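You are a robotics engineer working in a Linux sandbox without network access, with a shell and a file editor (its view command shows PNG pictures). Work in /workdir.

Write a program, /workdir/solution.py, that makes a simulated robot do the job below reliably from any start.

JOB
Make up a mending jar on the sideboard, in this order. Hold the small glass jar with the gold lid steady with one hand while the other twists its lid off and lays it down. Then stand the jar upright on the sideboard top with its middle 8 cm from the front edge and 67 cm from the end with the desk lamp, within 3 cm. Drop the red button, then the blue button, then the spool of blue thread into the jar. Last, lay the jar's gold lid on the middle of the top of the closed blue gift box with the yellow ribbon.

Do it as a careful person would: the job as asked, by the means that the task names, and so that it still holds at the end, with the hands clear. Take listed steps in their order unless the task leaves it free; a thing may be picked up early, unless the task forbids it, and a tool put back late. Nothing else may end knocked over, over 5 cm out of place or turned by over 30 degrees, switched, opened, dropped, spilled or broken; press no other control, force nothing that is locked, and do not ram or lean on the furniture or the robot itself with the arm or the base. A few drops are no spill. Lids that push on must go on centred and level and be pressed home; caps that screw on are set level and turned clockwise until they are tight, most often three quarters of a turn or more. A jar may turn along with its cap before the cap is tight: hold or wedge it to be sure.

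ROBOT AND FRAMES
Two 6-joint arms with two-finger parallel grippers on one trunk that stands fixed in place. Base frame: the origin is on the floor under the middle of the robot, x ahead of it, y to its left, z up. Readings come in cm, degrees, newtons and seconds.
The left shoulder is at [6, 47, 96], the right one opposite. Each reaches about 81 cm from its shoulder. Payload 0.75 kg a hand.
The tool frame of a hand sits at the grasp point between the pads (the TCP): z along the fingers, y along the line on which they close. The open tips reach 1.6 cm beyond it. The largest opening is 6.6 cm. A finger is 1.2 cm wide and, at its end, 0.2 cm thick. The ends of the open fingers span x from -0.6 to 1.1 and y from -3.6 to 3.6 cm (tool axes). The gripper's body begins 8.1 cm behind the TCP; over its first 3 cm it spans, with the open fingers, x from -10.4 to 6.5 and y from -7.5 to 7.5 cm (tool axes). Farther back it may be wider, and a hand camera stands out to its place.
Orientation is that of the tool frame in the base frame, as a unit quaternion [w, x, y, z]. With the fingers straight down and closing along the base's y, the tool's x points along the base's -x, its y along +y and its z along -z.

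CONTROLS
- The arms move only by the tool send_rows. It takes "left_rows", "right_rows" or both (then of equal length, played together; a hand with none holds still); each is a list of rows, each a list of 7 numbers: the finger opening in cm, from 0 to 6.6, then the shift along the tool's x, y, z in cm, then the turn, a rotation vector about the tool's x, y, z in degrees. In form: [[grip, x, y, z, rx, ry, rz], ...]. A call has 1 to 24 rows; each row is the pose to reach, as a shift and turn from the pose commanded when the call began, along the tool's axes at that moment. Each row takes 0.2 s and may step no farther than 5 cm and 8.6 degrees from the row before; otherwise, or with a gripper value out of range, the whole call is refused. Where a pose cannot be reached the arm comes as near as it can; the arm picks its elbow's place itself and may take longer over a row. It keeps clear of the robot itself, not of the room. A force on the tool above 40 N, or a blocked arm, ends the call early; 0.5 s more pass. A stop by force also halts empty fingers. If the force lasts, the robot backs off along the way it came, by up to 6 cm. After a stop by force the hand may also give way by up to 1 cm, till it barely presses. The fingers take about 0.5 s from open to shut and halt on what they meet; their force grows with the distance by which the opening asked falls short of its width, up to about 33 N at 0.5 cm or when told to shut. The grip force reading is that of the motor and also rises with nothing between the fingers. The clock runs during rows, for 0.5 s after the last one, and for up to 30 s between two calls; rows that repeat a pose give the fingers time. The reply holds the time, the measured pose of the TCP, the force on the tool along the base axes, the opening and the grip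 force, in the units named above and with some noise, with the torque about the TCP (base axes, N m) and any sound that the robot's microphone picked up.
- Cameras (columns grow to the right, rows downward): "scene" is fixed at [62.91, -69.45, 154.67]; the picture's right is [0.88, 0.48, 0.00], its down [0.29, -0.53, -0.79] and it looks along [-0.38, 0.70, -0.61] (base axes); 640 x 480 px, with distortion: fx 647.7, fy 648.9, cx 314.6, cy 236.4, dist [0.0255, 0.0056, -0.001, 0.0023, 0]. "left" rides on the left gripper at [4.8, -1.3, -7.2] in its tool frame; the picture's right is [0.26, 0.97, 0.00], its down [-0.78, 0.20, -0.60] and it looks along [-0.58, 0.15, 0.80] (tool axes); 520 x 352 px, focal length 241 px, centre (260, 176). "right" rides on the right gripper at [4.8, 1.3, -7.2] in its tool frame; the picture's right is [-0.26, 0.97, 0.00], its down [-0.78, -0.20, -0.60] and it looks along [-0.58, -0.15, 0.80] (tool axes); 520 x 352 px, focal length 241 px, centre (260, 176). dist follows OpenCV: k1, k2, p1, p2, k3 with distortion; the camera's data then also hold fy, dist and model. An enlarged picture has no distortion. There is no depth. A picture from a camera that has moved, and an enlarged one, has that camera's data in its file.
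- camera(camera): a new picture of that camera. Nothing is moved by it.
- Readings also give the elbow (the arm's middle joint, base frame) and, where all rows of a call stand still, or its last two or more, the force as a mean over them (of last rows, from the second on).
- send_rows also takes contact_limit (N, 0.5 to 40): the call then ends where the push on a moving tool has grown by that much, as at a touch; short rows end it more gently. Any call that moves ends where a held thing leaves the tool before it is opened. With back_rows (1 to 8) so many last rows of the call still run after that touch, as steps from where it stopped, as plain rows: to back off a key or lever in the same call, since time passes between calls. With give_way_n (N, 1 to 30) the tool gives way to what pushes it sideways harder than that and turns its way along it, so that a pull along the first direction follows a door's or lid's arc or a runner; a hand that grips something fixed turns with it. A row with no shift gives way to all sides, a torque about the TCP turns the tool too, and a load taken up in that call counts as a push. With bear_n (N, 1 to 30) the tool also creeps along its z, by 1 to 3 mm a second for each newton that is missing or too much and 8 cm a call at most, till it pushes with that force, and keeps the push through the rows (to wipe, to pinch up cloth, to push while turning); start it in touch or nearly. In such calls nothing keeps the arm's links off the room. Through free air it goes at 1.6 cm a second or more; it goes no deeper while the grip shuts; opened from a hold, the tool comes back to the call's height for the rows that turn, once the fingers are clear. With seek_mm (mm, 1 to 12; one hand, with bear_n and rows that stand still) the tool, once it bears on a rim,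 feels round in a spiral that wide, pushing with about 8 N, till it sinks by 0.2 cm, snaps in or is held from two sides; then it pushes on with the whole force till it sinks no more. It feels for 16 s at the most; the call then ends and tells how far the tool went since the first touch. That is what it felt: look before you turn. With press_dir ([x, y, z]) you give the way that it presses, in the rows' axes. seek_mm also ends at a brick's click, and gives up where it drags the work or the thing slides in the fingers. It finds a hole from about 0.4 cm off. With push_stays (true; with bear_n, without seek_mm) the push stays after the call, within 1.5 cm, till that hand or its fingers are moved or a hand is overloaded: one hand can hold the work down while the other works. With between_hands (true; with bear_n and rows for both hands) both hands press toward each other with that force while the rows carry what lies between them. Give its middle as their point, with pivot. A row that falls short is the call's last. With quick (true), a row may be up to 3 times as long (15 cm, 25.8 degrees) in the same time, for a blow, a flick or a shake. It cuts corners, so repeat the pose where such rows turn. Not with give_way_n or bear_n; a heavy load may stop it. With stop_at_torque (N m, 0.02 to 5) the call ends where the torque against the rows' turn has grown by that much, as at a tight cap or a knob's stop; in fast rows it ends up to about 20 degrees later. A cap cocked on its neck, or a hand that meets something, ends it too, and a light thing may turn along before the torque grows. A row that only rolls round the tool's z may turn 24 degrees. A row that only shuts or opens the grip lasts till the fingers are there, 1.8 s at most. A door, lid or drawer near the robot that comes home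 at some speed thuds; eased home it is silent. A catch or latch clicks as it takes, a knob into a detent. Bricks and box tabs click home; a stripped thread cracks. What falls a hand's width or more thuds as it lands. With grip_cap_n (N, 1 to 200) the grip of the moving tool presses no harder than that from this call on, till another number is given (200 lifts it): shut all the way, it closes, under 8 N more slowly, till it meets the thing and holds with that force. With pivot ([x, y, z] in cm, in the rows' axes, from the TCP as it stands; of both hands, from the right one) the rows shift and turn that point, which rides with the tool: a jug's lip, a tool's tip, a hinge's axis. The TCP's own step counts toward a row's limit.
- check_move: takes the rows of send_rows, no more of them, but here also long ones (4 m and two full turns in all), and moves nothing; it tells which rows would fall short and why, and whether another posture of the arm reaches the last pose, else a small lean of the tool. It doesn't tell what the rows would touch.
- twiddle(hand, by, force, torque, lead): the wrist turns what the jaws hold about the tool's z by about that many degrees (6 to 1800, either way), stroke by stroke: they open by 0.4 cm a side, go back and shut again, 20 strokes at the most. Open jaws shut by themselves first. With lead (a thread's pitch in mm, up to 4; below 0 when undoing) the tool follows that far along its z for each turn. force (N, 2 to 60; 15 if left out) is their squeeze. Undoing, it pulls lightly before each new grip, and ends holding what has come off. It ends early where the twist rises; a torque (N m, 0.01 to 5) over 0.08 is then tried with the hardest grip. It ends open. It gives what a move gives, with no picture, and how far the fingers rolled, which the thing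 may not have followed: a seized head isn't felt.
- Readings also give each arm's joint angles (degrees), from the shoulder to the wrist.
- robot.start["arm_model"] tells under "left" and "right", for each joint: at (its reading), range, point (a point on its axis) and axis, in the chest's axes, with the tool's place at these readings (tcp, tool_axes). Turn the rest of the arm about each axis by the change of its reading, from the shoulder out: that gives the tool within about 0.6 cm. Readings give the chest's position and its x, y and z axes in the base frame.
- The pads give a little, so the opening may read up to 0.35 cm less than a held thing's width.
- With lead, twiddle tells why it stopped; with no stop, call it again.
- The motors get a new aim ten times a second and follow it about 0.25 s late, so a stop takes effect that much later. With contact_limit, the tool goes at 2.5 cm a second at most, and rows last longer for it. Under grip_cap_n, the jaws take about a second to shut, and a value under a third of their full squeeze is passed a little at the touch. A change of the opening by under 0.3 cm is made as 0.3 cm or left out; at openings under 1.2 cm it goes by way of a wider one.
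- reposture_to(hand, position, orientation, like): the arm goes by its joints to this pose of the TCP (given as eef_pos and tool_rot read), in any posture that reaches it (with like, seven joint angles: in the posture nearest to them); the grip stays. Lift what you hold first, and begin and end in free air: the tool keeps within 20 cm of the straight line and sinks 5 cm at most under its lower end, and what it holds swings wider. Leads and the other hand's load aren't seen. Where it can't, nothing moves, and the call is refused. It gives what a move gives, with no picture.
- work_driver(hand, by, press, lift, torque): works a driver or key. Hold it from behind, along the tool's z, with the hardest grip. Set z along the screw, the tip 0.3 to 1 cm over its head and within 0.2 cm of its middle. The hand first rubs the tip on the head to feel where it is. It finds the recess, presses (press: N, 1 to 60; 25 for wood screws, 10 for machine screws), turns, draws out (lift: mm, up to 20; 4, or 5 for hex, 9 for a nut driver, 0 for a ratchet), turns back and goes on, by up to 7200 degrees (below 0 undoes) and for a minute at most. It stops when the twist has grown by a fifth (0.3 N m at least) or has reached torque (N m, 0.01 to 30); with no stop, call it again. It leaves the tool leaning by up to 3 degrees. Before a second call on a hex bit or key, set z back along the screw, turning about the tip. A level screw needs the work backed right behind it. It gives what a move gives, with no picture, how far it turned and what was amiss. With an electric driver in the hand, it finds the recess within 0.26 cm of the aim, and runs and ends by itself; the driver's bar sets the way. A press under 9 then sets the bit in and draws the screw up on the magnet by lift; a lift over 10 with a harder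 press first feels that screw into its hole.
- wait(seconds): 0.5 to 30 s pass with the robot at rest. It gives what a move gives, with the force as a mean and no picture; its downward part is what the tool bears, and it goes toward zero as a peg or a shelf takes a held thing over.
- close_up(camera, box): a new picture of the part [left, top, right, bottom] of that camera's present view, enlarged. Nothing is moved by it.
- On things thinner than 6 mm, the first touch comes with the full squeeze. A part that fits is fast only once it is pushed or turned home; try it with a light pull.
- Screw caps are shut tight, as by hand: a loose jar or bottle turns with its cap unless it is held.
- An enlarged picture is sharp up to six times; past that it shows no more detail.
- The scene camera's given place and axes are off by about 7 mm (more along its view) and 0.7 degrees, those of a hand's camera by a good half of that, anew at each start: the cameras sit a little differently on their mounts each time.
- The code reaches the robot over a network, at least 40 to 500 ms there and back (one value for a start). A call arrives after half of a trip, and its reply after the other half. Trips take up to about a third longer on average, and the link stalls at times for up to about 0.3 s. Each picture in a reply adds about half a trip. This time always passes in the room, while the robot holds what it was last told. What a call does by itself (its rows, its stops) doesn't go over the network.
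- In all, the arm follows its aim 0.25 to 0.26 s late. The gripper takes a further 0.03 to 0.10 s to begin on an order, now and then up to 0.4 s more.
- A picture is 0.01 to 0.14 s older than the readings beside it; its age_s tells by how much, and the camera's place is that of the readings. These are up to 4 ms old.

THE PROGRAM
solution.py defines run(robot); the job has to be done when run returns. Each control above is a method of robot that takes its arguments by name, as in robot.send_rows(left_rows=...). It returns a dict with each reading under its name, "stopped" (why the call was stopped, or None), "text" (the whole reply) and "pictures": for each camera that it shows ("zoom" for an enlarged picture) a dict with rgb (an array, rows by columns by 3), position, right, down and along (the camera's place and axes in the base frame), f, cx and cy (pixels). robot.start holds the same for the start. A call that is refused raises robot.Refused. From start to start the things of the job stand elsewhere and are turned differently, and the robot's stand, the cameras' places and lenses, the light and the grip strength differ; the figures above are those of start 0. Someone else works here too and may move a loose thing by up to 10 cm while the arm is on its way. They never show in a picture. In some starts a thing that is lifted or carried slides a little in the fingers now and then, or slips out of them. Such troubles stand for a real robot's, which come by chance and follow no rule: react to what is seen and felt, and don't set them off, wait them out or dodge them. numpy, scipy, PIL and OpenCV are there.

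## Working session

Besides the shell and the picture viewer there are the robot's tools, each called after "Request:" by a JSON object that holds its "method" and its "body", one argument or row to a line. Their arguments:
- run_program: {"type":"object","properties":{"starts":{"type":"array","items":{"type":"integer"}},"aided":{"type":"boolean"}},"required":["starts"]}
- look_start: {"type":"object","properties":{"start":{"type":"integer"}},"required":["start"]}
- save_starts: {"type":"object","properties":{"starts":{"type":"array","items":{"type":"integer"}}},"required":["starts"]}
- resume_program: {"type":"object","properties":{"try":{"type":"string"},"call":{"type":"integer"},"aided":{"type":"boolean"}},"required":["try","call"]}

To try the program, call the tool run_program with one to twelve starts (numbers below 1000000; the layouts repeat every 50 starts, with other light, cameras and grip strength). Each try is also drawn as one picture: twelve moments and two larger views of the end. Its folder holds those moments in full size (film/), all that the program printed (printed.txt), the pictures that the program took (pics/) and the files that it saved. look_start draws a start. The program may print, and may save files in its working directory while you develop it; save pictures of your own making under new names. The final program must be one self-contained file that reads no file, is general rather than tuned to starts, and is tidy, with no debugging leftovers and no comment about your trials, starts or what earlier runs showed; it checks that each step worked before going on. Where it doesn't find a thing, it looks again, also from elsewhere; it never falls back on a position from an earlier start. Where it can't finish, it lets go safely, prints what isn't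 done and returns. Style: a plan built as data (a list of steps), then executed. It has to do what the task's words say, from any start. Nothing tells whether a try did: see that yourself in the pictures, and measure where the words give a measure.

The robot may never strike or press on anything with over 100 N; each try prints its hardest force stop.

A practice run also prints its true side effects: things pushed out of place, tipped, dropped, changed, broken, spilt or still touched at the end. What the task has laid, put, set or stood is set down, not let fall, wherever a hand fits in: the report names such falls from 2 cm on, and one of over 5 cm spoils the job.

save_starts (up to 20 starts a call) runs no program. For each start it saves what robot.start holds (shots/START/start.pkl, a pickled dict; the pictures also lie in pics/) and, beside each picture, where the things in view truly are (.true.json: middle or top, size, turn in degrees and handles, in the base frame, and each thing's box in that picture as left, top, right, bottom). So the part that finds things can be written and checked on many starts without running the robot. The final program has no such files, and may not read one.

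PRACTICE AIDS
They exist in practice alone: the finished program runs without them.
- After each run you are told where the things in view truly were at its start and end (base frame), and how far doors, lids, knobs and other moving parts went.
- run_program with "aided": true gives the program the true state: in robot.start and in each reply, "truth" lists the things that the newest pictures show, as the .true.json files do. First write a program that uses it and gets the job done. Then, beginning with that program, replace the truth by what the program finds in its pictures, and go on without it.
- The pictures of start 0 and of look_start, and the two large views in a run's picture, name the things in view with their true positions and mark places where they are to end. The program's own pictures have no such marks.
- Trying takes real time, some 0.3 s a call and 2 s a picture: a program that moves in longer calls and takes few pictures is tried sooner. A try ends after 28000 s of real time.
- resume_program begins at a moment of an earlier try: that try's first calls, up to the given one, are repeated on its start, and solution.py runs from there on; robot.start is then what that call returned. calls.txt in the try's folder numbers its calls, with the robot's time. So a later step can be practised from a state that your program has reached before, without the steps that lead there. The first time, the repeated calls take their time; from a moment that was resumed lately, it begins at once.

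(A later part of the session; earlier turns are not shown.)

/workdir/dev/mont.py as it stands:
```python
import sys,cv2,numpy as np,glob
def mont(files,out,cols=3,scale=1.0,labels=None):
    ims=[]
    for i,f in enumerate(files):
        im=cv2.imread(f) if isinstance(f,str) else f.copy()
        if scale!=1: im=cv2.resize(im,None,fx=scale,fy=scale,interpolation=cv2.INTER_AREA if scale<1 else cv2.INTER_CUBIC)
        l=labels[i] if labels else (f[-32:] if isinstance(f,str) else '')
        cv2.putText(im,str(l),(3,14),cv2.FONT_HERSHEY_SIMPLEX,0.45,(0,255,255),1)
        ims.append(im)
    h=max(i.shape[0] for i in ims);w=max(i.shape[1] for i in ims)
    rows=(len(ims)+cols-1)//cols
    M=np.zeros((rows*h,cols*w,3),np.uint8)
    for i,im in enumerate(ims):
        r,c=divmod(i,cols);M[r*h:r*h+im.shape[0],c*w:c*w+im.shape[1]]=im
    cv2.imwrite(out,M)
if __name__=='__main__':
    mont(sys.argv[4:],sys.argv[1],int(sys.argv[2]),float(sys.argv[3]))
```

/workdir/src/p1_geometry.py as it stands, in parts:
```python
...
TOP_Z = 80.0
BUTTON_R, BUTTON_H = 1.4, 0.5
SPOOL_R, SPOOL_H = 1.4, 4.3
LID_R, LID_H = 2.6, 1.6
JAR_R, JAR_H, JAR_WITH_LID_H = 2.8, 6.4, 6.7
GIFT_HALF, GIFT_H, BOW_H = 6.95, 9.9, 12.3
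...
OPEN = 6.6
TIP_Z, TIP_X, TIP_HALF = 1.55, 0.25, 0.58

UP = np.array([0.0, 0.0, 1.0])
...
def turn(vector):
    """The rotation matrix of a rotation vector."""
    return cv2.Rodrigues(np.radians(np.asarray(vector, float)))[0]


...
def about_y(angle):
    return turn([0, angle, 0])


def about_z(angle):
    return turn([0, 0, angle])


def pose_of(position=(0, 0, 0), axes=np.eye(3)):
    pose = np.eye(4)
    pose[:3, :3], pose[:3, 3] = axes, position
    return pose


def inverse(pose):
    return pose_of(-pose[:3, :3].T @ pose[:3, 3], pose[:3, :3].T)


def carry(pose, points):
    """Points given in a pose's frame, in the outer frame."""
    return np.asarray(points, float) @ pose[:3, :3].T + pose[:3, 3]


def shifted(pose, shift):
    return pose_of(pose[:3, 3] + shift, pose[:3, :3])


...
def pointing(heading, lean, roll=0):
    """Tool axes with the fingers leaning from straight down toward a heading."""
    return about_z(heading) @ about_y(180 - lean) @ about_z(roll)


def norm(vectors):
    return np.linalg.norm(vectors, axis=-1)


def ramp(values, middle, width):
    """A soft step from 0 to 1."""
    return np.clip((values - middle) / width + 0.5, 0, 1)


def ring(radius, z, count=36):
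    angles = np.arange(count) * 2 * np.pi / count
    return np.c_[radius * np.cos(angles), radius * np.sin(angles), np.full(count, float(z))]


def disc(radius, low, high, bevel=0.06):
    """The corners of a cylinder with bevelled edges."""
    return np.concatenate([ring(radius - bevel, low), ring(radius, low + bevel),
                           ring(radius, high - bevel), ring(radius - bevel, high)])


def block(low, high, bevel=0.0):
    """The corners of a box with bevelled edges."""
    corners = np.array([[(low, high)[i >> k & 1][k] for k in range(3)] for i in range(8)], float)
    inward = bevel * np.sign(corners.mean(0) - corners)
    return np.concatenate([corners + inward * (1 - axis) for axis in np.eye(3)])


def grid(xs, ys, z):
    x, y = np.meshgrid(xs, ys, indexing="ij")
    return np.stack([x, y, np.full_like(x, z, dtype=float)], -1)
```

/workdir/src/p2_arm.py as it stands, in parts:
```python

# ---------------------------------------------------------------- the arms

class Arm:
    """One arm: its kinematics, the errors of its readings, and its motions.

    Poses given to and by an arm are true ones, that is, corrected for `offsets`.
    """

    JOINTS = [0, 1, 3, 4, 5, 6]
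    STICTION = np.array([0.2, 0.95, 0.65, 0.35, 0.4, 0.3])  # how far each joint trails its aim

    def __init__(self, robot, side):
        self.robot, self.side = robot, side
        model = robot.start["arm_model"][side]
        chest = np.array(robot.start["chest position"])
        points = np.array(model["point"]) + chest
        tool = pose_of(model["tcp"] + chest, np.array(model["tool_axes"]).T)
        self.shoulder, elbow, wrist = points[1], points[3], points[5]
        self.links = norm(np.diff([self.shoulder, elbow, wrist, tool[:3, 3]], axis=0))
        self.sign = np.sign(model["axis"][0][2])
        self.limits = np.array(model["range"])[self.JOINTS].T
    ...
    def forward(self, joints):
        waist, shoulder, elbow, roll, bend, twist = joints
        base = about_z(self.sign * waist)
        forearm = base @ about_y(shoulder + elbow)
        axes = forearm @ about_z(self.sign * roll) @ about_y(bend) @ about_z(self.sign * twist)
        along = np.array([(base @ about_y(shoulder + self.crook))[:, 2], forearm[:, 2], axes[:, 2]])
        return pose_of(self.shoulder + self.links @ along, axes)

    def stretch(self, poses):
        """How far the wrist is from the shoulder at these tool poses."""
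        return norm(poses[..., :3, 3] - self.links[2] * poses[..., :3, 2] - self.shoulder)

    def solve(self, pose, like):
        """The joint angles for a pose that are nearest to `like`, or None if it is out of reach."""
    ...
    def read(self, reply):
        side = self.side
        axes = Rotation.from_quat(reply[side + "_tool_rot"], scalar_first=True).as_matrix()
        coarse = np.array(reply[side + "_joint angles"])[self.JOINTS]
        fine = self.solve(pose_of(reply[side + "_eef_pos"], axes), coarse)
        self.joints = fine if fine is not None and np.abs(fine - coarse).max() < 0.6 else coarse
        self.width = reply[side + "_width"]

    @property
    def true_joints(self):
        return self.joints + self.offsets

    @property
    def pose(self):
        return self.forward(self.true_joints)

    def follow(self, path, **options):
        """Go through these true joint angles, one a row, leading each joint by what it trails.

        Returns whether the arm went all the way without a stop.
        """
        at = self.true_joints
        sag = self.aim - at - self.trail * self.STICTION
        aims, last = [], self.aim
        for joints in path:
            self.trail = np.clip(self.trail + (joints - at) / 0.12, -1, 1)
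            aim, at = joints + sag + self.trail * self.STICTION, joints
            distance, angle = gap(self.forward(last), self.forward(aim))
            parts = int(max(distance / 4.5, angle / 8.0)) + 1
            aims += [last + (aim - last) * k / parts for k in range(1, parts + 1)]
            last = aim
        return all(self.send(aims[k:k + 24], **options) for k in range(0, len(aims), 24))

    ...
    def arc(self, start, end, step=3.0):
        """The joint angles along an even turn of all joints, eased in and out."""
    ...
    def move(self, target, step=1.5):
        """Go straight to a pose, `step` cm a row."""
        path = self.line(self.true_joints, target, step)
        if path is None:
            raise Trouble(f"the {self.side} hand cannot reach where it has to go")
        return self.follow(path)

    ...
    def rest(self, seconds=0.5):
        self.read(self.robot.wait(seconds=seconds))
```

```bash
cd /workdir; python3 - <<'E'
import re
p=open('src/p1_geometry.py').read()
p=p.replace("TIP_Z, TIP_X, TIP_HALF = 1.55, 0.25, 0.58","TIP_Z, TIP_X, TIP_HALF = 1.55, 0.3, 0.52")
p+='''

def nudge(six):
    """The pose of a small shift and turn."""
    return pose_of(six[:3], turn(six[3:]))


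def moved(pose, six):
    """A pose shifted along, and turned in place about, the base axes."""
    return pose_of(pose[:3, 3] + six[:3], turn(six[3:]) @ pose[:3, :3])


def adjust(unknowns, misfits, tolerance):
    """Change arrays in place so that the misfits are least; those far over `tolerance` count little.

    `unknowns` pairs each array with how far its values are likely to be from zero.
    """
    spreads = np.concatenate([np.broadcast_to(spread, len(array)) for array, spread in unknowns])
    values = np.concatenate([array for array, _ in unknowns])
    ends = np.cumsum([len(array) for array, _ in unknowns])[:-1]
    free = spreads > 0

    def weighed(x):
        values[free] = (x - 10) * spreads[free]
        for (array, _), part in zip(unknowns, np.split(values, ends)):
            array[:] = part
        off = misfits() / tolerance
        return np.r_[tolerance * np.sign(off) * np.sqrt(np.log1p(off**2)), x - 10]

    weighed(least_squares(weighed, values[free] / spreads[free] + 10, ftol=1e-3, max_nfev=15).x)
'''
open('src/p1_geometry.py','w').write(p)
E
cat > src/p3_vision.py <<'E'


# ---------------------------------------------------------------- pictures

def camera_pose(picture):
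    return pose_of(picture["position"],
                   np.column_stack([picture["right"], picture["down"], picture["along"]]))


def sample(image, pixels):
    """An image's values between its pixels; 0 outside."""
    flat = np.clip(pixels.reshape(-1, 2) - 0.5, -9, 9999).astype(np.float32)
    rows = np.pad(flat, ((0, 512 - len(flat) % 512), (0, 0))).reshape(-1, 512, 2)
    values = cv2.remap(image, rows, None, cv2.INTER_LINEAR).reshape(-1, *image.shape[2:])
    return values[:len(flat)].reshape(pixels.shape[:-1] + image.shape[2:])


class FixedCamera:
    def __init__(self):
        self.mount = np.zeros(6)


class View:
    """A picture without distortion, and where it was taken from. `owner` carries the camera."""

    def __init__(self, picture, owner):
        self.owner, self.stated = owner, camera_pose(picture)
        self.rgb, self.focal = picture["rgb"], picture["f"]
        self.centre = np.array([picture["cx"], picture["cy"]])
        if "dist" in picture:
            x, y = self.centre - 0.5
            lens, plain = (np.array([[self.focal, 0, x], [0, f, y], [0, 0, 1]])
                           for f in (picture["fy"], self.focal))
            self.rgb = cv2.undistort(self.rgb, lens, np.array(picture["dist"]), None, plain)
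        self.on_hand = isinstance(owner, Arm)
        if self.on_hand:
            fine = owner.solve(self.stated @ inverse(owner.tool_to_camera), owner.joints)
            self.joints, self.width = owner.joints if fine is None else fine, owner.width

    @property
    def tool(self):
        return self.owner.forward(self.joints + self.owner.offsets)

    @property
    def pose(self):
        return self.tool @ self.owner.camera if self.on_hand else self.stated @ nudge(self.owner.mount)

    def project(self, points, camera=None):
        local = carry(inverse(self.pose if camera is None else camera), points)
        return local[..., :2] / np.maximum(local[..., 2:], 0.3) * self.focal + self.centre

    def scale(self, point):
        """Pixels to the centimetre at a point."""
        return self.focal / norm(self.pose[:3, 3] - point)

    @cached_property
    def smooth(self):
        return cv2.GaussianBlur(self.rgb.astype(np.float32) / 255, (0, 0), 0.7)

    @cached_property
    def colours(self):
        """For each colour of the job, how much each pixel is of it, from 0 to 1."""
        hue, vivid, bright = cv2.split(cv2.cvtColor(self.smooth, cv2.COLOR_RGB2HSV))
        hue = (hue + 60) % 360 - 60

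        def band(low, high):
            return ramp(hue, low, 4) * (1 - ramp(hue, high, 4))

        wood = band(0, 33) * ramp(vivid, 0.19, 0.08) * (1 - ramp(vivid, 0.58, 0.08))
        usual = np.median(bright[wood > 0.9]) if np.sum(wood > 0.9) > 500 else 0.35
        found = {
            "wood": wood * ramp(bright, 0.1, 0.06),
            "red": band(-15, 13) * ramp(vivid, 0.53, 0.1) * ramp(bright, 0.2, 0.1),
            "blue": band(200, 227) * ramp(vivid, 0.35, 0.12) * ramp(bright, 0.1, 0.08),
            "stain": band(227, 300) * ramp(vivid, 0.12, 0.1),
            "gold": band(34, 55) * ramp(vivid, 0.46, 0.1) * ramp(bright, 0.22, 0.1),
            "white": (1 - ramp(vivid, 0.27, 0.1)) * ramp(bright, min(1.4 * usual, 0.7), 0.12),
        }
        found["blue or white"] = np.maximum(found["blue"], found["white"])
        found["blue or gold"] = np.maximum(found["blue"], found["gold"])
        return found

    def clear(self, hiders=()):
        """1 where neither the hand's own fingers nor the convex `hiders` cover the picture."""
        covers = [self.project(corners) for corners in hiders]
        if self.on_hand:
            covers += [self.project(finger(self.width, side, 0.07), self.owner.camera)
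                       for side in (-1, 1)]
        mask = self.rgb.any(axis=2).astype(np.float32)
        for pixels in covers:
            cv2.fillConvexPoly(mask, cv2.convexHull(np.clip(pixels, -2e4, 2e4).astype(np.int32)), 0)
        return mask


def find_edges(image, member, pixels, normals, reach):
    """Along each normal, the place within `reach` pixels where `member` ends, and how clearly."""
    steps = np.arange(-reach - 4, reach + 4.1, 0.5)
    rays = pixels[:, None] + normals[:, None] * steps[:, None]
    belongs, values = sample(member, rays), sample(image, rays).reshape(*rays.shape[:2], -1)
    drop = belongs[:, :-8] - belongs[:, 8:]
    slope = norm(values[:, 5:-3] - values[:, 3:-5])
    rows = np.arange(len(pixels))[:, None]
    best = np.argmax((drop * slope)[:, 4:-4], 1)[:, None] + 4
    window = best + np.arange(-4, 5)
    weights = slope[rows, window] ** 3 + 1e-12
    offsets = np.sum(weights * steps[window + 4], 1) / weights.sum(1)
    return pixels + normals * offsets[:, None], drop[rows, best][:, 0]


def find_mount(views):
    """Find where a hand's camera truly sits, from the open fingers' edges in its pictures.

    Returns a function that gives the edges' misfit in pixels.
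    """
    view, arm = views[0], views[0].owner
    light = np.mean([np.log(each.smooth[..., 0] + 0.03) for each in views], axis=0)
    points, normals = [], []
    for side in (-1, 1):
        corners = finger(view.width, side)[:8]
        pixels = view.project(corners, arm.camera)
        for one, other, last, count in ((3, 7, 0.8, 14), (0, 2, 0.9, 8), (0, 4, 0.8, 14)):
            shares = np.linspace(0.1, last, count)[:, None]
            points.append(corners[one] + shares * (corners[other] - corners[one]))
            normal = (pixels[other] - pixels[one])[::-1] * [1, -1]
            normal *= np.sign(normal @ (pixels[one] - pixels.mean(0))) / norm(normal)
            normals.append(np.tile(normal, (count, 1)))
    points, normals = np.concatenate(points), np.concatenate(normals)
    inside = np.ones_like(light)

    def in_picture(pixels, margin):
        return sample(inside, pixels + margin * normals) * sample(inside, pixels - margin * normals) > 0.99

    blurred = cv2.GaussianBlur(light, (0, 0), 2)
    for step, count, margin in ((0.15, 10, 6), (0.05, 3, 3)):
        shifts = step * (np.indices([2 * count + 1] * 3).reshape(3, -1).T - count)
        pixels = view.project(carry(inverse(arm.camera), points) - shifts[:, None], np.eye(4))
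        contrast = sample(blurred, pixels + margin * normals) - sample(blurred, pixels - margin * normals)
        score = np.sum(np.clip(contrast, -0.4, 0.4) * in_picture(pixels, margin), axis=1)
        arm.mount[:3] += shifts[score.argmax()]

    def misfit():
        return np.sum((view.project(points, arm.camera) - found) * normals, axis=1)[good]

    for reach in (5, 3):
        pixels = view.project(points, arm.camera)
        found, drop = find_edges(light, -light, pixels, normals, reach)
        good = (drop > 0.2) & in_picture(pixels, reach + 5)
        adjust([(arm.mount, Arm.MOUNT_SPREAD)], misfit, 1.0)
    return misfit


# ---------------------------------------------------------------- finding things

@dataclass
class Shape:
    """What a thing looks like, in a frame at the middle of its foot."""
    colour: str
    parts: list  # the corners of its convex parts
    marks: list  # (colour, points that show it)
    radius: float
    height: float


def button_shape(colour):
    return Shape(colour, [disc(BUTTON_R, 0, BUTTON_H, 0.1)], [(colour, ring(1.0, BUTTON_H, 10))],
                 BUTTON_R, BUTTON_H)


SHAPES = {
    "red button": button_shape("red"),
    "blue button": button_shape("blue"),
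    "spool": Shape("blue or white", [disc(SPOOL_R, 0, 0.4), disc(SPOOL_R, SPOOL_H - 0.4, SPOOL_H)],
                   [("white", ring(0.9, SPOOL_H, 10)), ("blue", ring(0.5, 1.0, 6))], SPOOL_R, SPOOL_H),
    "lid": Shape("gold", [disc(LID_R, 0, LID_H, 0.1)],
                 [("gold", np.r_[ring(2.2, LID_H, 12), ring(1.0, LID_H, 4)])], LID_R, LID_H),
    "gift box": Shape("blue",
                      [block((-6.55, -6.55, 0), (6.55, 6.55, 7.2), 0.1),
                       block((-GIFT_HALF, -GIFT_HALF, 7.1), (GIFT_HALF, GIFT_HALF, GIFT_H), 0.2)],
                      [("blue or gold", np.r_[ring(6.3, GIFT_H, 16), ring(6.0, 0.7, 16)]),
                       ("blue", ring(5.5, GIFT_H, 8)[1::2]), ("gold", ring(0.3, BOW_H - 1, 4))],
                      GIFT_HALF * 1.42, GIFT_H),
}


def likeness(view, shape, places, hiders):
    """How much the picture looks as if the thing stood at each of these places, up to 1."""
    camera, clear = view.pose, view.clear(hiders)
    colour, points = shape.marks[0]
    near = cv2.dilate(view.colours[colour] * clear, np.ones((9, 9)))
    hints = sample(near, view.project(places[:, None] + points[::4], camera)).mean(1)
    likely = np.flatnonzero(hints > 0.4)
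    inside = np.ones(len(likely))
    for colour, points in shape.marks:
        pixels = view.project(places[likely, None] + points, camera)
        seen = np.maximum(sample(clear, pixels).mean(1), 0.7)
        inside = np.minimum(inside, sample(view.colours[colour] * clear, pixels).mean(1) / seen)
    middle = places[likely] + UP * shape.height / 2
    sight = middle - camera[:3, 3]
    sight /= norm(sight)[:, None]
    across = np.cross(sight, UP + [1e-3, 0, 0])
    across /= norm(across)[:, None]
    wide = shape.radius + 0.45
    tall = shape.radius * np.abs(sight[:, 2]) + shape.height / 2 * norm(sight[:, :2]) + 0.55
    halo = ring(1, 0, 16)
    around = (middle[:, None] + wide * halo[:, :1] * across[:, None]
              + (tall[:, None] * np.cross(sight, across))[:, None] * halo[:, 1:2])
    spill = view.colours["blue or white" if shape.colour == "blue" else shape.colour] * clear
    score = np.zeros(len(places))
    score[likely] = inside - sample(spill, view.project(around, camera)).mean(1)
    return np.maximum(score, 0)


def search(views, shape, middle, reach, hiders=()):
    """The place within `reach` of `middle`, at its height, that looks most like the thing.

    Also returns the sum of its likeness in the views.
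    """
    steps = np.arange(-reach, reach, max(0.3, shape.radius / 12))
    places = grid(middle[0] + steps, middle[1] + steps, middle[2]).reshape(-1, 3)
    score = sum(likeness(view, shape, places, hiders) for view in views)
    best = places[score.argmax()]
    peak = (score >= 0.92 * score.max()) & (norm(places - best) < shape.radius)
    return places[peak].mean(0), score.max()


@dataclass
class Outline:
    """Points on a thing's outline: in its own frame, as found in a view, and the normals there."""
    view: View
    points: np.ndarray
    pixels: np.ndarray
    normals: np.ndarray
    share: float  # of the whole outline

    def misfit(self, pose, camera=None):
        pixels = self.view.project(carry(pose, self.points), camera)
        return np.sum((pixels - self.pixels) * self.normals, axis=1)


def silhouette(view, parts, pose):
    """Evenly spread points on the outline of convex parts, their pixels and outward normals."""
    camera = view.pose
    corners = [np.clip(view.project(carry(pose, part), camera), -2e4, 2e4) for part in parts]
    points, normals, owners = [], [], []
    for index, (part, pixels) in enumerate(zip(parts, corners)):
        order = cv2.convexHull(pixels.astype(np.float32), clockwise=False, returnPoints=False)[:, 0]
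        order = np.r_[order, order[0]]
        edges = np.diff(pixels[order], axis=0)
        ends = np.r_[0, np.cumsum(norm(edges))]
        count = int(np.clip(ends[-1] / 3, 12, 60))
        at = (np.arange(count) + 0.5) * ends[-1] / count
        points.append(np.column_stack([np.interp(at, ends, part[order, k]) for k in range(3)]))
        edge = edges[np.searchsorted(ends, at) - 1]
        normals.append(edge[:, ::-1] * [1, -1] / (norm(edge)[:, None] + 1e-9))
    points = np.concatenate(points)
    return points, view.project(carry(pose, points), camera), np.concatenate(normals)


def trace(view, shape, pose, reach, hiders=()):
    """The thing's outline in a view, looked for within `reach` cm of where `pose` puts it."""
    points, pixels, normals = silhouette(view, shape.parts, pose)
    reach = round(float(np.clip(reach * view.scale(pose[:3, 3]), 2, 40)))
    found, drop = find_edges(view.smooth, view.colours[shape.colour], pixels, normals, reach)
    clear = view.clear(hiders)
    good = (drop > 0.5) & (sample(clear, found + 3 * normals) * sample(clear, found) > 0.99)
    return Outline(view, points[good], found[good], normals[good], good.mean())


def fit(views, shape, pose, leeway, reach=0.6, hiders=()):
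    """The pose that fits the thing's outline best, and the share of the outline that bears it out.

    `leeway` is how far `pose` may be off along and about each base axis.
    """
    change = np.zeros(6)
    cameras = [view.pose for view in views]

    def misfits():
        now = moved(pose, change)
        return [outline.misfit(now, camera) for outline, camera in zip(outlines, cameras)]

    for narrowing in (1, 0.5, 0.25, 0.1):
        outlines = [trace(view, shape, moved(pose, change), reach * narrowing, hiders)
                    for view in views]
        adjust([(change, leeway)], lambda: np.concatenate(misfits()), 0.8 + 4 * narrowing)
    support = max(outline.share * np.sum(np.abs(off) < 1.5) / max(len(off), 1)
                  for outline, off in zip(outlines, misfits()))
    return moved(pose, change), support
E
python3 - <<'E'
p=open('/workdir/src/p2_arm.py').read()
p=p.replace('''# ---------------------------------------------------------------- the arms

''','''# ---------------------------------------------------------------- the arms

def finger(opening, side, margin=0.0):
    """The corners of one finger, in tool axes."""
    sections = [(1.53 + margin, -0.14, 0.81, -0.02, 0.29), (-2.5, -1.53, 1.69, 0.36, 1.88),
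                (-4.8, -2.4, 2.3, 0.55, 2.75), (-7.6, -2.0, 2.0, 0.55, 2.6)]
    return np.array([(x, side * (opening / 2 + y), z) for z, left, right, inner, outer in sections
                     for x in (left - margin, right + margin) for y in (inner - margin, outer + margin)])


''')
p=p.replace('''how far each joint trails its aim
''','''how far each joint trails its aim
    OFFSET_SPREAD = np.array([1.2, 0.6, 0.6, 3.0, 3.0, 3.0])
    MOUNT_SPREAD = np.array([0.35, 0.35, 0.6, 0.35, 0.35, 0.35])
''')
p=p.replace('''    def follow(self''','''    @property
    def camera(self):
        """The pose of the hand's camera, in tool axes."""
        return self.tool_to_camera @ nudge(self.mount)

    def follow(self''')
open('/workdir/src/p2_arm.py','w').write(p)
E
cat > src/p4_room.py <<'E'


# ---------------------------------------------------------------- keeping clear

@dataclass
class Solid:
    """An upright box or cylinder between two corners given in a frame."""
    frame: np.ndarray
    low: tuple
    high: tuple
    round: bool = False

    def distance(self, points):
        low, high = np.array(self.low), np.array(self.high)
        local = np.abs(carry(inverse(self.frame), points) - (low + high) / 2)
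        half = (high - low) / 2
        if self.round:
            beyond = np.stack([norm(local[..., :2]) - half[0], local[..., 2] - half[2]], axis=-1)
        else:
            beyond = local - half
        return norm(np.maximum(beyond, 0)) + np.minimum(beyond.max(-1), 0)


def cylinder(frame, radius, height):
    return Solid(frame, (-radius, -radius, 0), (radius, radius, height), round=True)


def clearance(points, solids):
    """The least distance from any solid, over the last but one axis of the points."""
    return np.min([solid.distance(points).min(-1) for solid in solids], axis=0)


def skin(low, high, spacing):
    """Points spread over the faces of a box."""
    axes = [np.linspace(a, b, int((b - a) / spacing) + 2) for a, b in zip(low, high)]
    points = np.stack(np.meshgrid(*axes), axis=-1).reshape(-1, 3)
    return points[np.any((points == low) | (points == high), axis=1)]


def hand_points(arm, opening):
    """Points spread over a gripper, its cameras and its wrist, in tool axes."""
    parts = [skin((-2.7, -7.5, -10.7), (2.2, 7.5, -8.1), 1.7), skin((-2.3, -2.5, -23), (2.3, 2.5, -11), 3),
             carry(arm.tool_to_camera, skin((-0.8, -0.8, -1.6), (0.8, 0.8, 0), 2)),
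             carry(pose_of((-8.45, 0, -10.5), about_y(25)), skin((-2.3, -2.5, -2.6), (2.3, 2.5, 0), 1.7))]
    for side in (-1, 1):
        sections = finger(opening, side).reshape(-1, 4, 3)
        sections = np.concatenate([sections, (sections[:, [1]] + sections[:, [3]]) / 2], axis=1)
        parts += [one + share * (other - one) for one, other in zip(sections, sections[1:])
                  for share in (0, 0.2, 0.45, 0.7)]
    return np.concatenate(parts)
E
cat > src/p5_survey.py <<'E'


# ---------------------------------------------------------------- the survey

# Where each hand looks in the survey: the spot from the gift box, and its heading, lean and roll.
SURVEY = {
    "left": [((-8, 30), 45, 25, 0), ((6, -6), 0, 5, -35), ((-6, -10), 40, 25, 0),
             ((-2, -16), -30, 15, 30), ((-8, -22), 0, 25, 0)],
    "right": [((-6, -22), -40, 20, 0), ((-4, -8), 0, 30, 0), ((-8, -12), 30, 25, 35),
              ((2, -12), -15, 30, -35), ((-8, -20), 0, 5, 0)],
}
SURVEY_HEIGHT = 108.0
LANDMARKS = {"gift box": TOP_Z, "lid": TOP_Z + BOW_H + JAR_WITH_LID_H - LID_H,
             "red button": TOP_Z, "spool": TOP_Z}


def roughly_calibrate(views, things):
    """Correct the arms and cameras so that the things' middles agree in all views."""
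    changes = {name: np.zeros(6) for name in things}
    for reach, tolerance in ((9, 4), (3, 1)):
        sightings = []
        for view in views:
            for name, pose in things.items():
                shape = SHAPES[name]
                place, score = search([view], shape, pose[:3, 3] + changes[name][:3], reach)
                if score > 0.6:
                    sightings.append((view, name, view.project(place + UP * shape.height / 2)))

        def misfits():
            cameras = {view: view.pose for view in views}
            return np.ravel([view.project(things[name][:3, 3] + changes[name][:3]
                                          + UP * SHAPES[name].height / 2, cameras[view]) - pixel
                             for view, name, pixel in sightings]) / 3

        owners = list(dict.fromkeys(view.owner for view in views))
        adjust([(owner.offsets, Arm.OFFSET_SPREAD) if isinstance(owner, Arm) else (owner.mount, 0.6)
                for owner in owners] + [(change, (3, 3, 0, 0, 0, 0)) for change in changes.values()],
               misfits, tolerance)
    return {name: moved(pose, changes[name]) for name, pose in things.items()}


def finely_calibrate(views, things, finger_misfits):
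    """Correct the arms and cameras so that the things' outlines agree in all views."""
    changes = {name: np.zeros(6) for name in things}
    unknowns = [(change, (2, 2, 0.3 * (name == "lid"), 0, 0, 10 * (name == "gift box")))
                for name, change in changes.items()]
    for owner in dict.fromkeys(view.owner for view in views):
        on_hand = isinstance(owner, Arm)
        unknowns += [(owner.mount, Arm.MOUNT_SPREAD if on_hand else 0.6)]
        unknowns += [(owner.offsets, Arm.OFFSET_SPREAD)] * on_hand

    def misfits():
        cameras = {view: view.pose for view in views}
        poses = {name: moved(pose, changes[name]) for name, pose in things.items()}
        return np.concatenate([outline.misfit(poses[name], cameras[outline.view]) / 2
                               for name, outline in outlines] + [each() for each in finger_misfits])

    for reach, tolerance in ((0.9, 1.5), (0.5, 0.7), (0.3, 0.4)):
        outlines = [(name, trace(view, SHAPES[name], moved(pose, changes[name]), reach))
                    for name, pose in things.items() for view in views]
        outlines = [(name, outline) for name, outline in outlines if outline.share > 0.2]
        adjust(unknowns, misfits, tolerance)
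    return {name: moved(pose, changes[name]) for name, pose in things.items()}
E
cat > dev/hook.py <<'E'


# ---- DEV ONLY
import pickle as _pickle, time as _time, traceback as _tb
np.set_printoptions(precision=2, suppress=True, linewidth=200)
class _Rec:
    def __init__(s, robot):
        s._r = robot; s.start = robot.start; s.Refused = robot.Refused; s.log = []; s.truth = {}
        s._note(robot.start)
    def _note(s, r):
        for t in r.get('truth') or []:
            s.truth.setdefault(t['name'], []).append(t)
    def __getattr__(s, name):
        f = getattr(s._r, name)
        def g(**kw):
            r = f(**kw); s.log.append((name, kw, r)); s._note(r)
            if r.get('stopped'): D('STOP', len(s.log), name, r['stopped'])
            return r
        return g
_LINES = []
def D(*a):
    _LINES.append(' '.join(str(x) for x in a))
_run = run
def run(robot):
    rec = _Rec(robot); t = _time.process_time()
    globals()['REC'] = rec
    try:
        _run(rec)
    except Exception:
        _tb.print_exc(); D(_tb.format_exc())
    finally:
        D('cpu', round(_time.process_time() - t), 'calls', len(rec.log))
        open('dbg.txt', 'w').write('\n'.join(_LINES) + '\n')
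        _pickle.dump((robot.start, rec.log), open('rec.pkl', 'wb'))
E
cat > dev/build.sh <<'E'
#!/bin/bash
# build.sh [final | extra files]  -> solution.py
cd /workdir
if [ "$1" = final ]; then cat src/p*.py | python3 dev/strip.py > solution.py; else cat src/p*.py "$@" dev/hook.py > solution.py; fi
python3 -m py_compile solution.py && wc -l solution.py
E
chmod +x dev/build.sh
cat > dev/strip.py <<'E'
import sys,re
for l in sys.stdin:
    if not re.match(r'\s*D\(',l): sys.stdout.write(l)
E
cat > dev/e5.py <<'E'


def viewpoint(arm, target, axes, height):
    camera = pose_of(axes=axes) @ arm.camera
    sight = camera[:3, :3] @ [0, -0.33, 1]
    pose = pose_of(target - sight * (target[2] - height - camera[2, 3]) / sight[2] - camera[:3, 3], axes)
    while arm.stretch(pose) > 55:
        pose[:2, 3] += 0.02 * (arm.shoulder - pose[:3, 3])[:2]
    return pose

def run(robot):
    arms = {s: Arm(robot, s) for s in ("left", "right")}
    fixed = FixedCamera()
    def look(o):
        n = getattr(o, 'side', 'scene')
        return View(robot.camera(camera=n)['pictures'][n], o)
    def go(arm, pose):
        q = arm.solve(pose, arm.true_joints)
        arm.follow(arm.arc(arm.true_joints, q)); e0 = arm.true_joints - q; arm.rest()
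        D(arm.side, pose[:3, 3], q, 'err', e0, arm.true_joints - q, arm.pose[:3, 3] - pose[:3, 3])
    def park(arm):
        h = 55 * arm.sign
        go(arm, pose_of(arm.shoulder + about_z(h) @ [18, 0, 18], pointing(h, 0)))
    for arm in arms.values():
        out = (arm.pose[:3, 3] - arm.shoulder) * [1, 1, 0]
        t = shifted(arm.pose, out * (16 / norm(out) - 1) + UP)
        arm.move(t, 3); D('retract', arm.pose[:3, 3] - t[:3, 3])
        park(arm)
    scene = look(fixed)
    J, sc = search([scene], SHAPES['gift box'], np.array([45, 0, TOP_Z]), 45)
    for side, arm in arms.items():
        for spot, dh, lean, roll in SURVEY[side]:
            T = J + [*spot, 0]; d = T - arm.shoulder
            h = np.degrees(np.arctan2(d[1], d[0]))
            go(arm, viewpoint(arm, T, pointing(h + dh, lean, roll), SURVEY_HEIGHT))
            look(arm)
        park(arm)
E
dev/build.sh dev/e5.py
```

```text
796 solution.py
```

Request:
{"method": "run_program", "body": {
  "starts": [5,13],
  "aided": true
}}

```text
start 5: the program ran to its end; ended at 72 s after 41 calls; force stops 0; side effects: none; picture: runs/008_start5/film.png
truly, at the start (base frame, cm): small honey jar middle [45.0, 3.0, 95.5], turned -90.0 degrees; sideboard top top [49.8, -14.0, 80.0], turned -90.0 degrees; coat button middle [46.5, -10.9, 80.2], turned 71.0 degrees; jar small top [45.0, 3.0, 92.7], turned -90.0 degrees; coat button middle [30.8, -15.4, 80.2], turned 48.0 degrees; thread spool middle [44.2, -20.3, 82.1], turned 78.0 degrees; small honey jar lid middle [45.0, 3.0, 98.2], turned -90.0 degrees; gift box lid middle [45.0, 3.0, 89.7], turned -90.0 degrees; desk lamp middle [50.1, 44.0, 102.8], turned -90.0 degrees; coin middle [36.0, -26.0, 80.1], turned -90.0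 degrees; cash box key middle [48.9, -23.1, 83.6], turned to 0.0 degrees (shut 0.0, open 90.0); coin middle [34.0, -30.0, 80.1], turned -90.0 degrees; cash box lid middle [57.8, -23.0, 87.6], turned to -0.0 degrees (shut 0.0, open 105.0); coin middle [36.0, -34.0, 80.1], turned -90.0 degrees; twenty pence till key middle [41.0, -50.8, 93.4], slid to -0.0 (shut 0.0, open 0.4); coin middle [34.0, -38.0, 80.1], turned -90.0 degrees
truly, at the end (base frame, cm): small honey jar middle [45.0, 3.0, 95.5], turned -90.0 degrees; sideboard top top [49.8, -14.0, 80.0], turned -90.0 degrees; coat button middle [46.5, -10.9, 80.2], turned 71.0 degrees; jar small top [45.0, 3.0, 92.7], turned -90.0 degrees; coat button middle [30.8, -15.4, 80.2], turned 48.0 degrees; thread spool middle [44.2, -20.3, 82.1], turned 78.0 degrees; small honey jar lid middle [45.0, 3.0, 98.2], turned -90.0 degrees; gift box lid middle [45.0, 3.0, 89.7], turned -90.0 degrees; twenty pence till key middle [41.0, -50.8, 93.4], slid to -0.0 (shut 0.0, open 0.4); coin middle [34.0, -30.0, 80.1], turned -90.0 degrees; coin middle [34.0, -38.0, 80.1], turned -90.0 degrees; coin middle [36.0, -34.0, 80.1], turned -90.0 degrees; coin middle [36.0, -26.0, 80.1], turned -90.0 degrees; fifty pence till key middle [41.0, -56.4, 93.4], slid to -0.0 (shut 0.0, open 0.4); one pound fifty till key middle [41.0, -62.0, 93.4], slid to -0.0 (shut 0.0, open 0.4)
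truly, parts that move: cash box key turns from 0 (shut) to 90 (open) degrees: 0 at the start, 0 to 0 on the way, 0 at the end; cash box lid turns from 0 (shut) to 105 (open) degrees: -0 at the start, -0 to -0 on the way, -0 at the end; twenty pence till key slides from 0 (shut) to 4 (open) mm: -0 at the start, -0 to -0 on the way, -0 at the end; fifty pence till key slides from 0 (shut) to 4 (open) mm: -0 at the start, -0 to -0 on the way, -0 at the end; one pound fifty till key slides from 0 (shut) to 4 (open) mm: -0 at the start, -0 to -0 on the way, -0 at the end

start 13: the program ran to its end; ended at 64 s after 41 calls; force stops 0; side effects: none; picture: runs/008_start13/film.png
truly, at the start (base frame, cm): small honey jar middle [40.0, 8.0, 95.5], turned -90.0 degrees; sideboard top top [44.8, -9.0, 80.0], turned -90.0 degrees; coat button middle [51.2, 3.9, 80.2], turned -180.0 degrees; jar small top [40.0, 8.0, 92.7], turned -90.0 degrees; coat button middle [36.1, -13.2, 80.2], turned 41.0 degrees; thread spool middle [26.0, -13.6, 82.1], turned 66.0 degrees; small honey jar lid middle [40.0, 8.0, 98.2], turned -90.0 degrees; gift box lid middle [40.0, 8.0, 89.7], turned -90.0 degrees; gift box middle [40.0, 8.0, 84.8], turned -90.0 degrees; cash box key middle [43.9, -18.1, 83.6], turned to 0.0 degrees (shut 0.0, open 90.0); coin middle [31.0, -21.0, 80.1], turned -90.0 degrees; coin middle [29.0, -25.0, 80.1], turned -90.0 degrees; cash box lid middle [52.7, -18.0, 87.6], turned to -0.0 degrees (shut 0.0, open 105.0); coin middle [31.0, -29.0, 80.1], turned -90.0 degrees; twenty pence till key middle [36.0, -45.8, 93.4], slid to -0.0 (shut 0.0, open 0.4); coin middle [29.0, -33.0, 80.1], turned -90.0 degrees
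truly, at the end (base frame, cm): small honey jar middle [40.0, 8.0, 95.5], turned -90.0 degrees; sideboard top top [44.8, -9.0, 80.0], turned -90.0 degrees; coat button middle [51.2, 3.9, 80.2], turned -180.0 degrees; jar small top [40.0, 8.0, 92.7], turned -90.0 degrees; coat button middle [36.1, -13.2, 80.2], turned 41.0 degrees; thread spool middle [26.0, -13.6, 82.1], turned 66.0 degrees; small honey jar lid middle [40.0, 8.0, 98.2], turned -90.0 degrees; gift box lid middle [40.0, 8.0, 89.7], turned -90.0 degrees; twenty pence till key middle [36.0, -45.8, 93.4], slid to -0.0 (shut 0.0, open 0.4); fifty pence till key middle [36.0, -51.4, 93.4], slid to -0.0 (shut 0.0, open 0.4); coin middle [29.0, -33.0, 80.1], turned -90.0 degrees; coin middle [29.0, -25.0, 80.1], turned -90.0 degrees; coin middle [31.0, -29.0, 80.1], turned -90.0 degrees; one pound fifty till key middle [36.0, -57.0, 93.4], slid to -0.0 (shut 0.0, open 0.4); coin middle [31.0, -21.0, 80.1], turned -90.0 degrees; clear till key middle [36.0, -62.6, 93.4], slid to -0.0 (shut 0.0, open 0.4)
truly, parts that move: cash box key turns from 0 (shut) to 90 (open) degrees: 0 at the start, 0 to 0 on the way, 0 at the end; cash box lid turns from 0 (shut) to 105 (open) degrees: -0 at the start, -0 to -0 on the way, -0 at the end; twenty pence till key slides from 0 (shut) to 4 (open) mm: -0 at the start, -0 to -0 on the way, -0 at the end; fifty pence till key slides from 0 (shut) to 4 (open) mm: -0 at the start, -0 to -0 on the way, -0 at the end; one pound fifty till key slides from 0 (shut) to 4 (open) mm: -0 at the start, -0 to -0 on the way, -0 at the end; clear till key slides from 0 (shut) to 4 (open) mm: -0 at the start, -0 to -0 on the way, -0 at the end
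```

```bash
cd /workdir; cat runs/008_start5/dbg.txt; cat runs/008_start13/dbg.txt; python3 dev/mont.py dev/m1.png 3 1 $(ls runs/008_start5/pics/*.png | tail -11)
```

```text
retract [-0.02  0.04  0.07]
left [ 16.32  32.27 114.  ] [ 55.   -31.46 103.47   0.   107.99   0.  ] err [ 0.53  0.81  0.41 -0.88 -0.12  1.01] [ 0.66  0.78  0.52 -0.88 -0.19  0.99] [ 0.19 -0.13 -0.5 ]
retract [-0.1  -0.22 -0.12]
right [ 16.32 -32.25 114.  ] [ 55.   -31.46 103.49   0.   107.98   0.  ] err [ 0.23  0.98 -0.34  0.34  0.23  0.05] [ 0.33  1.08 -0.27  0.29  0.2  -0.02] [ 0.02  0.38 -0.21]
left [ 15.6   22.36 108.  ] [ 86.71 -16.4  107.08 -24.25  95.51 103.6 ] err [-0.09 -0.02 -0.03  0.32  0.38 -0.54] [-0.09  0.09 -0.03  0.34  0.39 -0.52] [-0.08  0.12 -0.06]
left [ 33.13   9.54 108.  ] [54.28 18.02 61.93 -0.44 95.08 39.98] err [-0.01  0.34 -0.84 -0.01 -0.1  -0.02] [-0.06  0.26 -0.79  0.07 -0.32 -0.18] [ 0.23 -0.28  0.23]
left [ 15.96  -1.04 108.  ] [ 87.45  19.08  63.78 -23.05  87.34  66.8 ] err [-0.12  0.29  0.79 -0.21  0.04 -0.1 ] [-0.09  0.39  0.7  -0.24  0.14 -0.09] [ 0.15  0.17 -0.71]
left [ 36.65   9.85 108.  ] [ 46.28  17.18  64.35  10.2   87.44 -72.58] err [ 0.04 -0.04 -0.54  0.24  0.07  0.25] [ 0.02 -0.1  -0.53  0.27  0.01  0.23] [-0.01 -0.16  0.41]
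left [ 25.08  -0.85 108.  ] [68.76 14.23 70.96 -1.35 69.84  3.18] err [-0.06 -0.1   0.61 -0.46  0.08 -0.08] [-0.04 -0.07  0.59 -0.38  0.04 -0.01] [ 0.08  0.24 -0.33]
left [ 16.32  32.27 114.  ] [ 55.   -31.46 103.47   0.   107.99   0.  ] err [ 0.96 -1.47  0.21  0.33 -0.35  0.37] [ 0.98 -1.49  0.31  0.28 -0.26  0.37] [-0.57  0.13  0.31]
right [ 19.79 -18.06 108.  ] [ 76.52 -11.6  101.25 -19.54  86.01  77.92] err [ 0.01 -0.03 -0.35 -0.58  0.16  0.33] [ 0.1   0.08 -0.4  -0.57  0.04  0.56] [0.16 0.11 0.24]
right [ 20.7  -25.58 108.  ] [ 59.19 -38.25 124.37  -5.29  64.32  10.61] err [ 0.27 -0.8   0.2  -0.14  0.26  0.62] [-0.06 -0.79  0.23  0.15  0.29  0.13] [-0.17 -0.26  0.14]
right [ 26.69 -28.14 108.  ] [ 28.69 -26.57 115.43  19.94  75.8  -18.79] err [-0.7   0.5  -0.06  0.77 -0.01 -1.28] [-0.92  0.68 -0.25  0.94  0.16 -1.37] [ 0.31  0.01 -0.07]
right [ 23.89 -25.76 108.  ] [ 61.69 -32.45 120.98 -17.97  67.1    3.07] err [ 0.81 -0.81  0.3  -0.89 -0.13  1.17] [ 0.89 -1.14  0.68 -1.04 -0.52  1.3 ] [-0.2  -0.1   0.26]
right [ 28.45 -23.41 108.  ] [46.59 -9.72 97.19 -0.3  87.54  3.49] err [-0.4   1.09 -0.73  0.67  0.44 -0.88] [-0.38  1.16 -0.86  0.67  0.5  -0.87] [ 0.23  0.26 -0.2 ]
right [ 16.32 -32.25 114.  ] [ 55.   -31.46 103.49   0.   107.98   0.  ] err [ 0.09 -0.85  0.37 -0.66  0.03  0.11] [ 0.14 -0.96  0.5  -0.66  0.01  0.01] [-0.08 -0.42  0.05]
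cpu 0 calls 41
retract [-0.14  0.23 -0.07]
left [ 16.33  32.25 113.99] [ 55.   -31.46 103.48   0.   107.98   0.  ] err [-0.08  0.52 -0.19  0.38  0.12 -0.24] [-0.3   0.58 -0.15  0.44  0.12 -0.45] [ 0.06 -0.17 -0.11]
retract [-0.15 -0.29  0.1 ]
right [ 16.33 -32.27 113.99] [ 55.   -31.45 103.49   0.   107.96   0.  ] err [-0.21  0.76  0.12 -0.1  -0.06 -0.37] [-0.21  0.74  0.19 -0.1  -0.11 -0.42] [ 0.22  0.14 -0.33]
left [ 11.51  25.39 108.  ] [ 95.46 -21.13 111.18 -22.59 100.94 114.62] err [ 0.91 -0.04  0.27 -0.98  0.11  0.91] [ 1.02 -0.03  0.35 -1.08  0.08  0.92] [-0.03  0.01  0.  ]
left [ 32.14   9.19 108.  ] [55.55 17.31 62.99 -0.49 94.73 40.54] err [-1.09  0.15 -0.58  1.04 -0.05 -1.09] [-1.14  0.29 -0.9   1.2  -0.04 -1.11] [0.59 0.04 0.26]
left [ 11.9    1.94 108.  ] [ 92.67  11.91  74.26 -23.64  85.63  71.2 ] err [ 0.54  0.5   0.6  -0.85 -0.03  0.86] [ 0.63  0.38  0.79 -0.94 -0.2   0.89] [-0.19  0.01 -0.6 ]
left [ 36.78   8.84 108.  ] [ 46.9   19.32  61.12  10.38  88.69 -73.35] err [-0.55 -0.1  -0.98  0.81  0.7  -0.7 ] [-0.61 -0.02 -1.17  0.94  0.83 -0.66] [0.16 0.12 0.7 ]
left [ 21.15   3.81 108.  ] [71.32  2.57 86.63 -1.6  65.85  3.79] err [ 0.46 -0.06  0.68 -0.94 -0.35  0.15] [ 0.54 -0.16  0.76 -1.12 -0.41  0.53] [-0.12  0.1  -0.31]
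left [ 16.33  32.25 113.99] [ 55.   -31.46 103.48   0.   107.98   0.  ] err [-0.35 -1.08  0.32  0.91 -0.32 -0.5 ] [-0.43 -1.12  0.4   0.96 -0.27 -0.57] [-0.34  0.16  0.15]
right [ 14.92 -16.74 108.  ] [ 85.82 -12.41 102.04 -19.58  86.23  78.49] err [ 0.74  0.19 -0.56 -0.44  0.25  0.88] [ 0.85  0.2  -0.58 -0.55  0.17  1.  ] [-0.26  0.29  0.27]
right [ 18.45 -23.62 108.  ] [ 65.36 -37.2  123.79  -4.99  63.8   10.01] err [-0.3  -1.02  0.64  0.18 -0.17  0.14] [-0.31 -1.05  0.69  0.19 -0.2   0.13] [-0.07 -0.35  0.03]
right [ 24.45 -25.12 108.  ] [ 36.63 -25.38 114.55  19.86  75.39 -18.5 ] err [-0.36  0.78 -0.5   0.74  0.64 -0.86] [-0.36  0.79 -0.57  0.72  0.58 -0.86] [ 0.11  0.17 -0.  ]
right [ 21.21 -24.09 108.  ] [ 68.34 -32.97 121.3  -17.93  67.29   2.99] err [ 0.46 -0.86  0.69 -0.67 -0.41  0.66] [ 0.49 -0.9   0.71 -0.64 -0.42  0.52] [-0.12 -0.18  0.07]
right [ 24.65 -20.4  108.  ] [55.18 -9.84 97.31 -0.29 87.54  3.36] err [-0.42  0.81 -0.38  0.46 -0.12 -0.35] [-0.41  0.88 -0.49  0.46 -0.07 -0.19] [ 0.27  0.26 -0.23]
right [ 16.33 -32.27 113.99] [ 55.   -31.45 103.49   0.   107.96   0.  ] err [ 0.13 -0.75  0.21 -0.01  0.03 -0.31] [ 0.04 -0.78  0.27  0.05  0.1  -0.38] [-0.21 -0.25  0.11]
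cpu 0 calls 41
```

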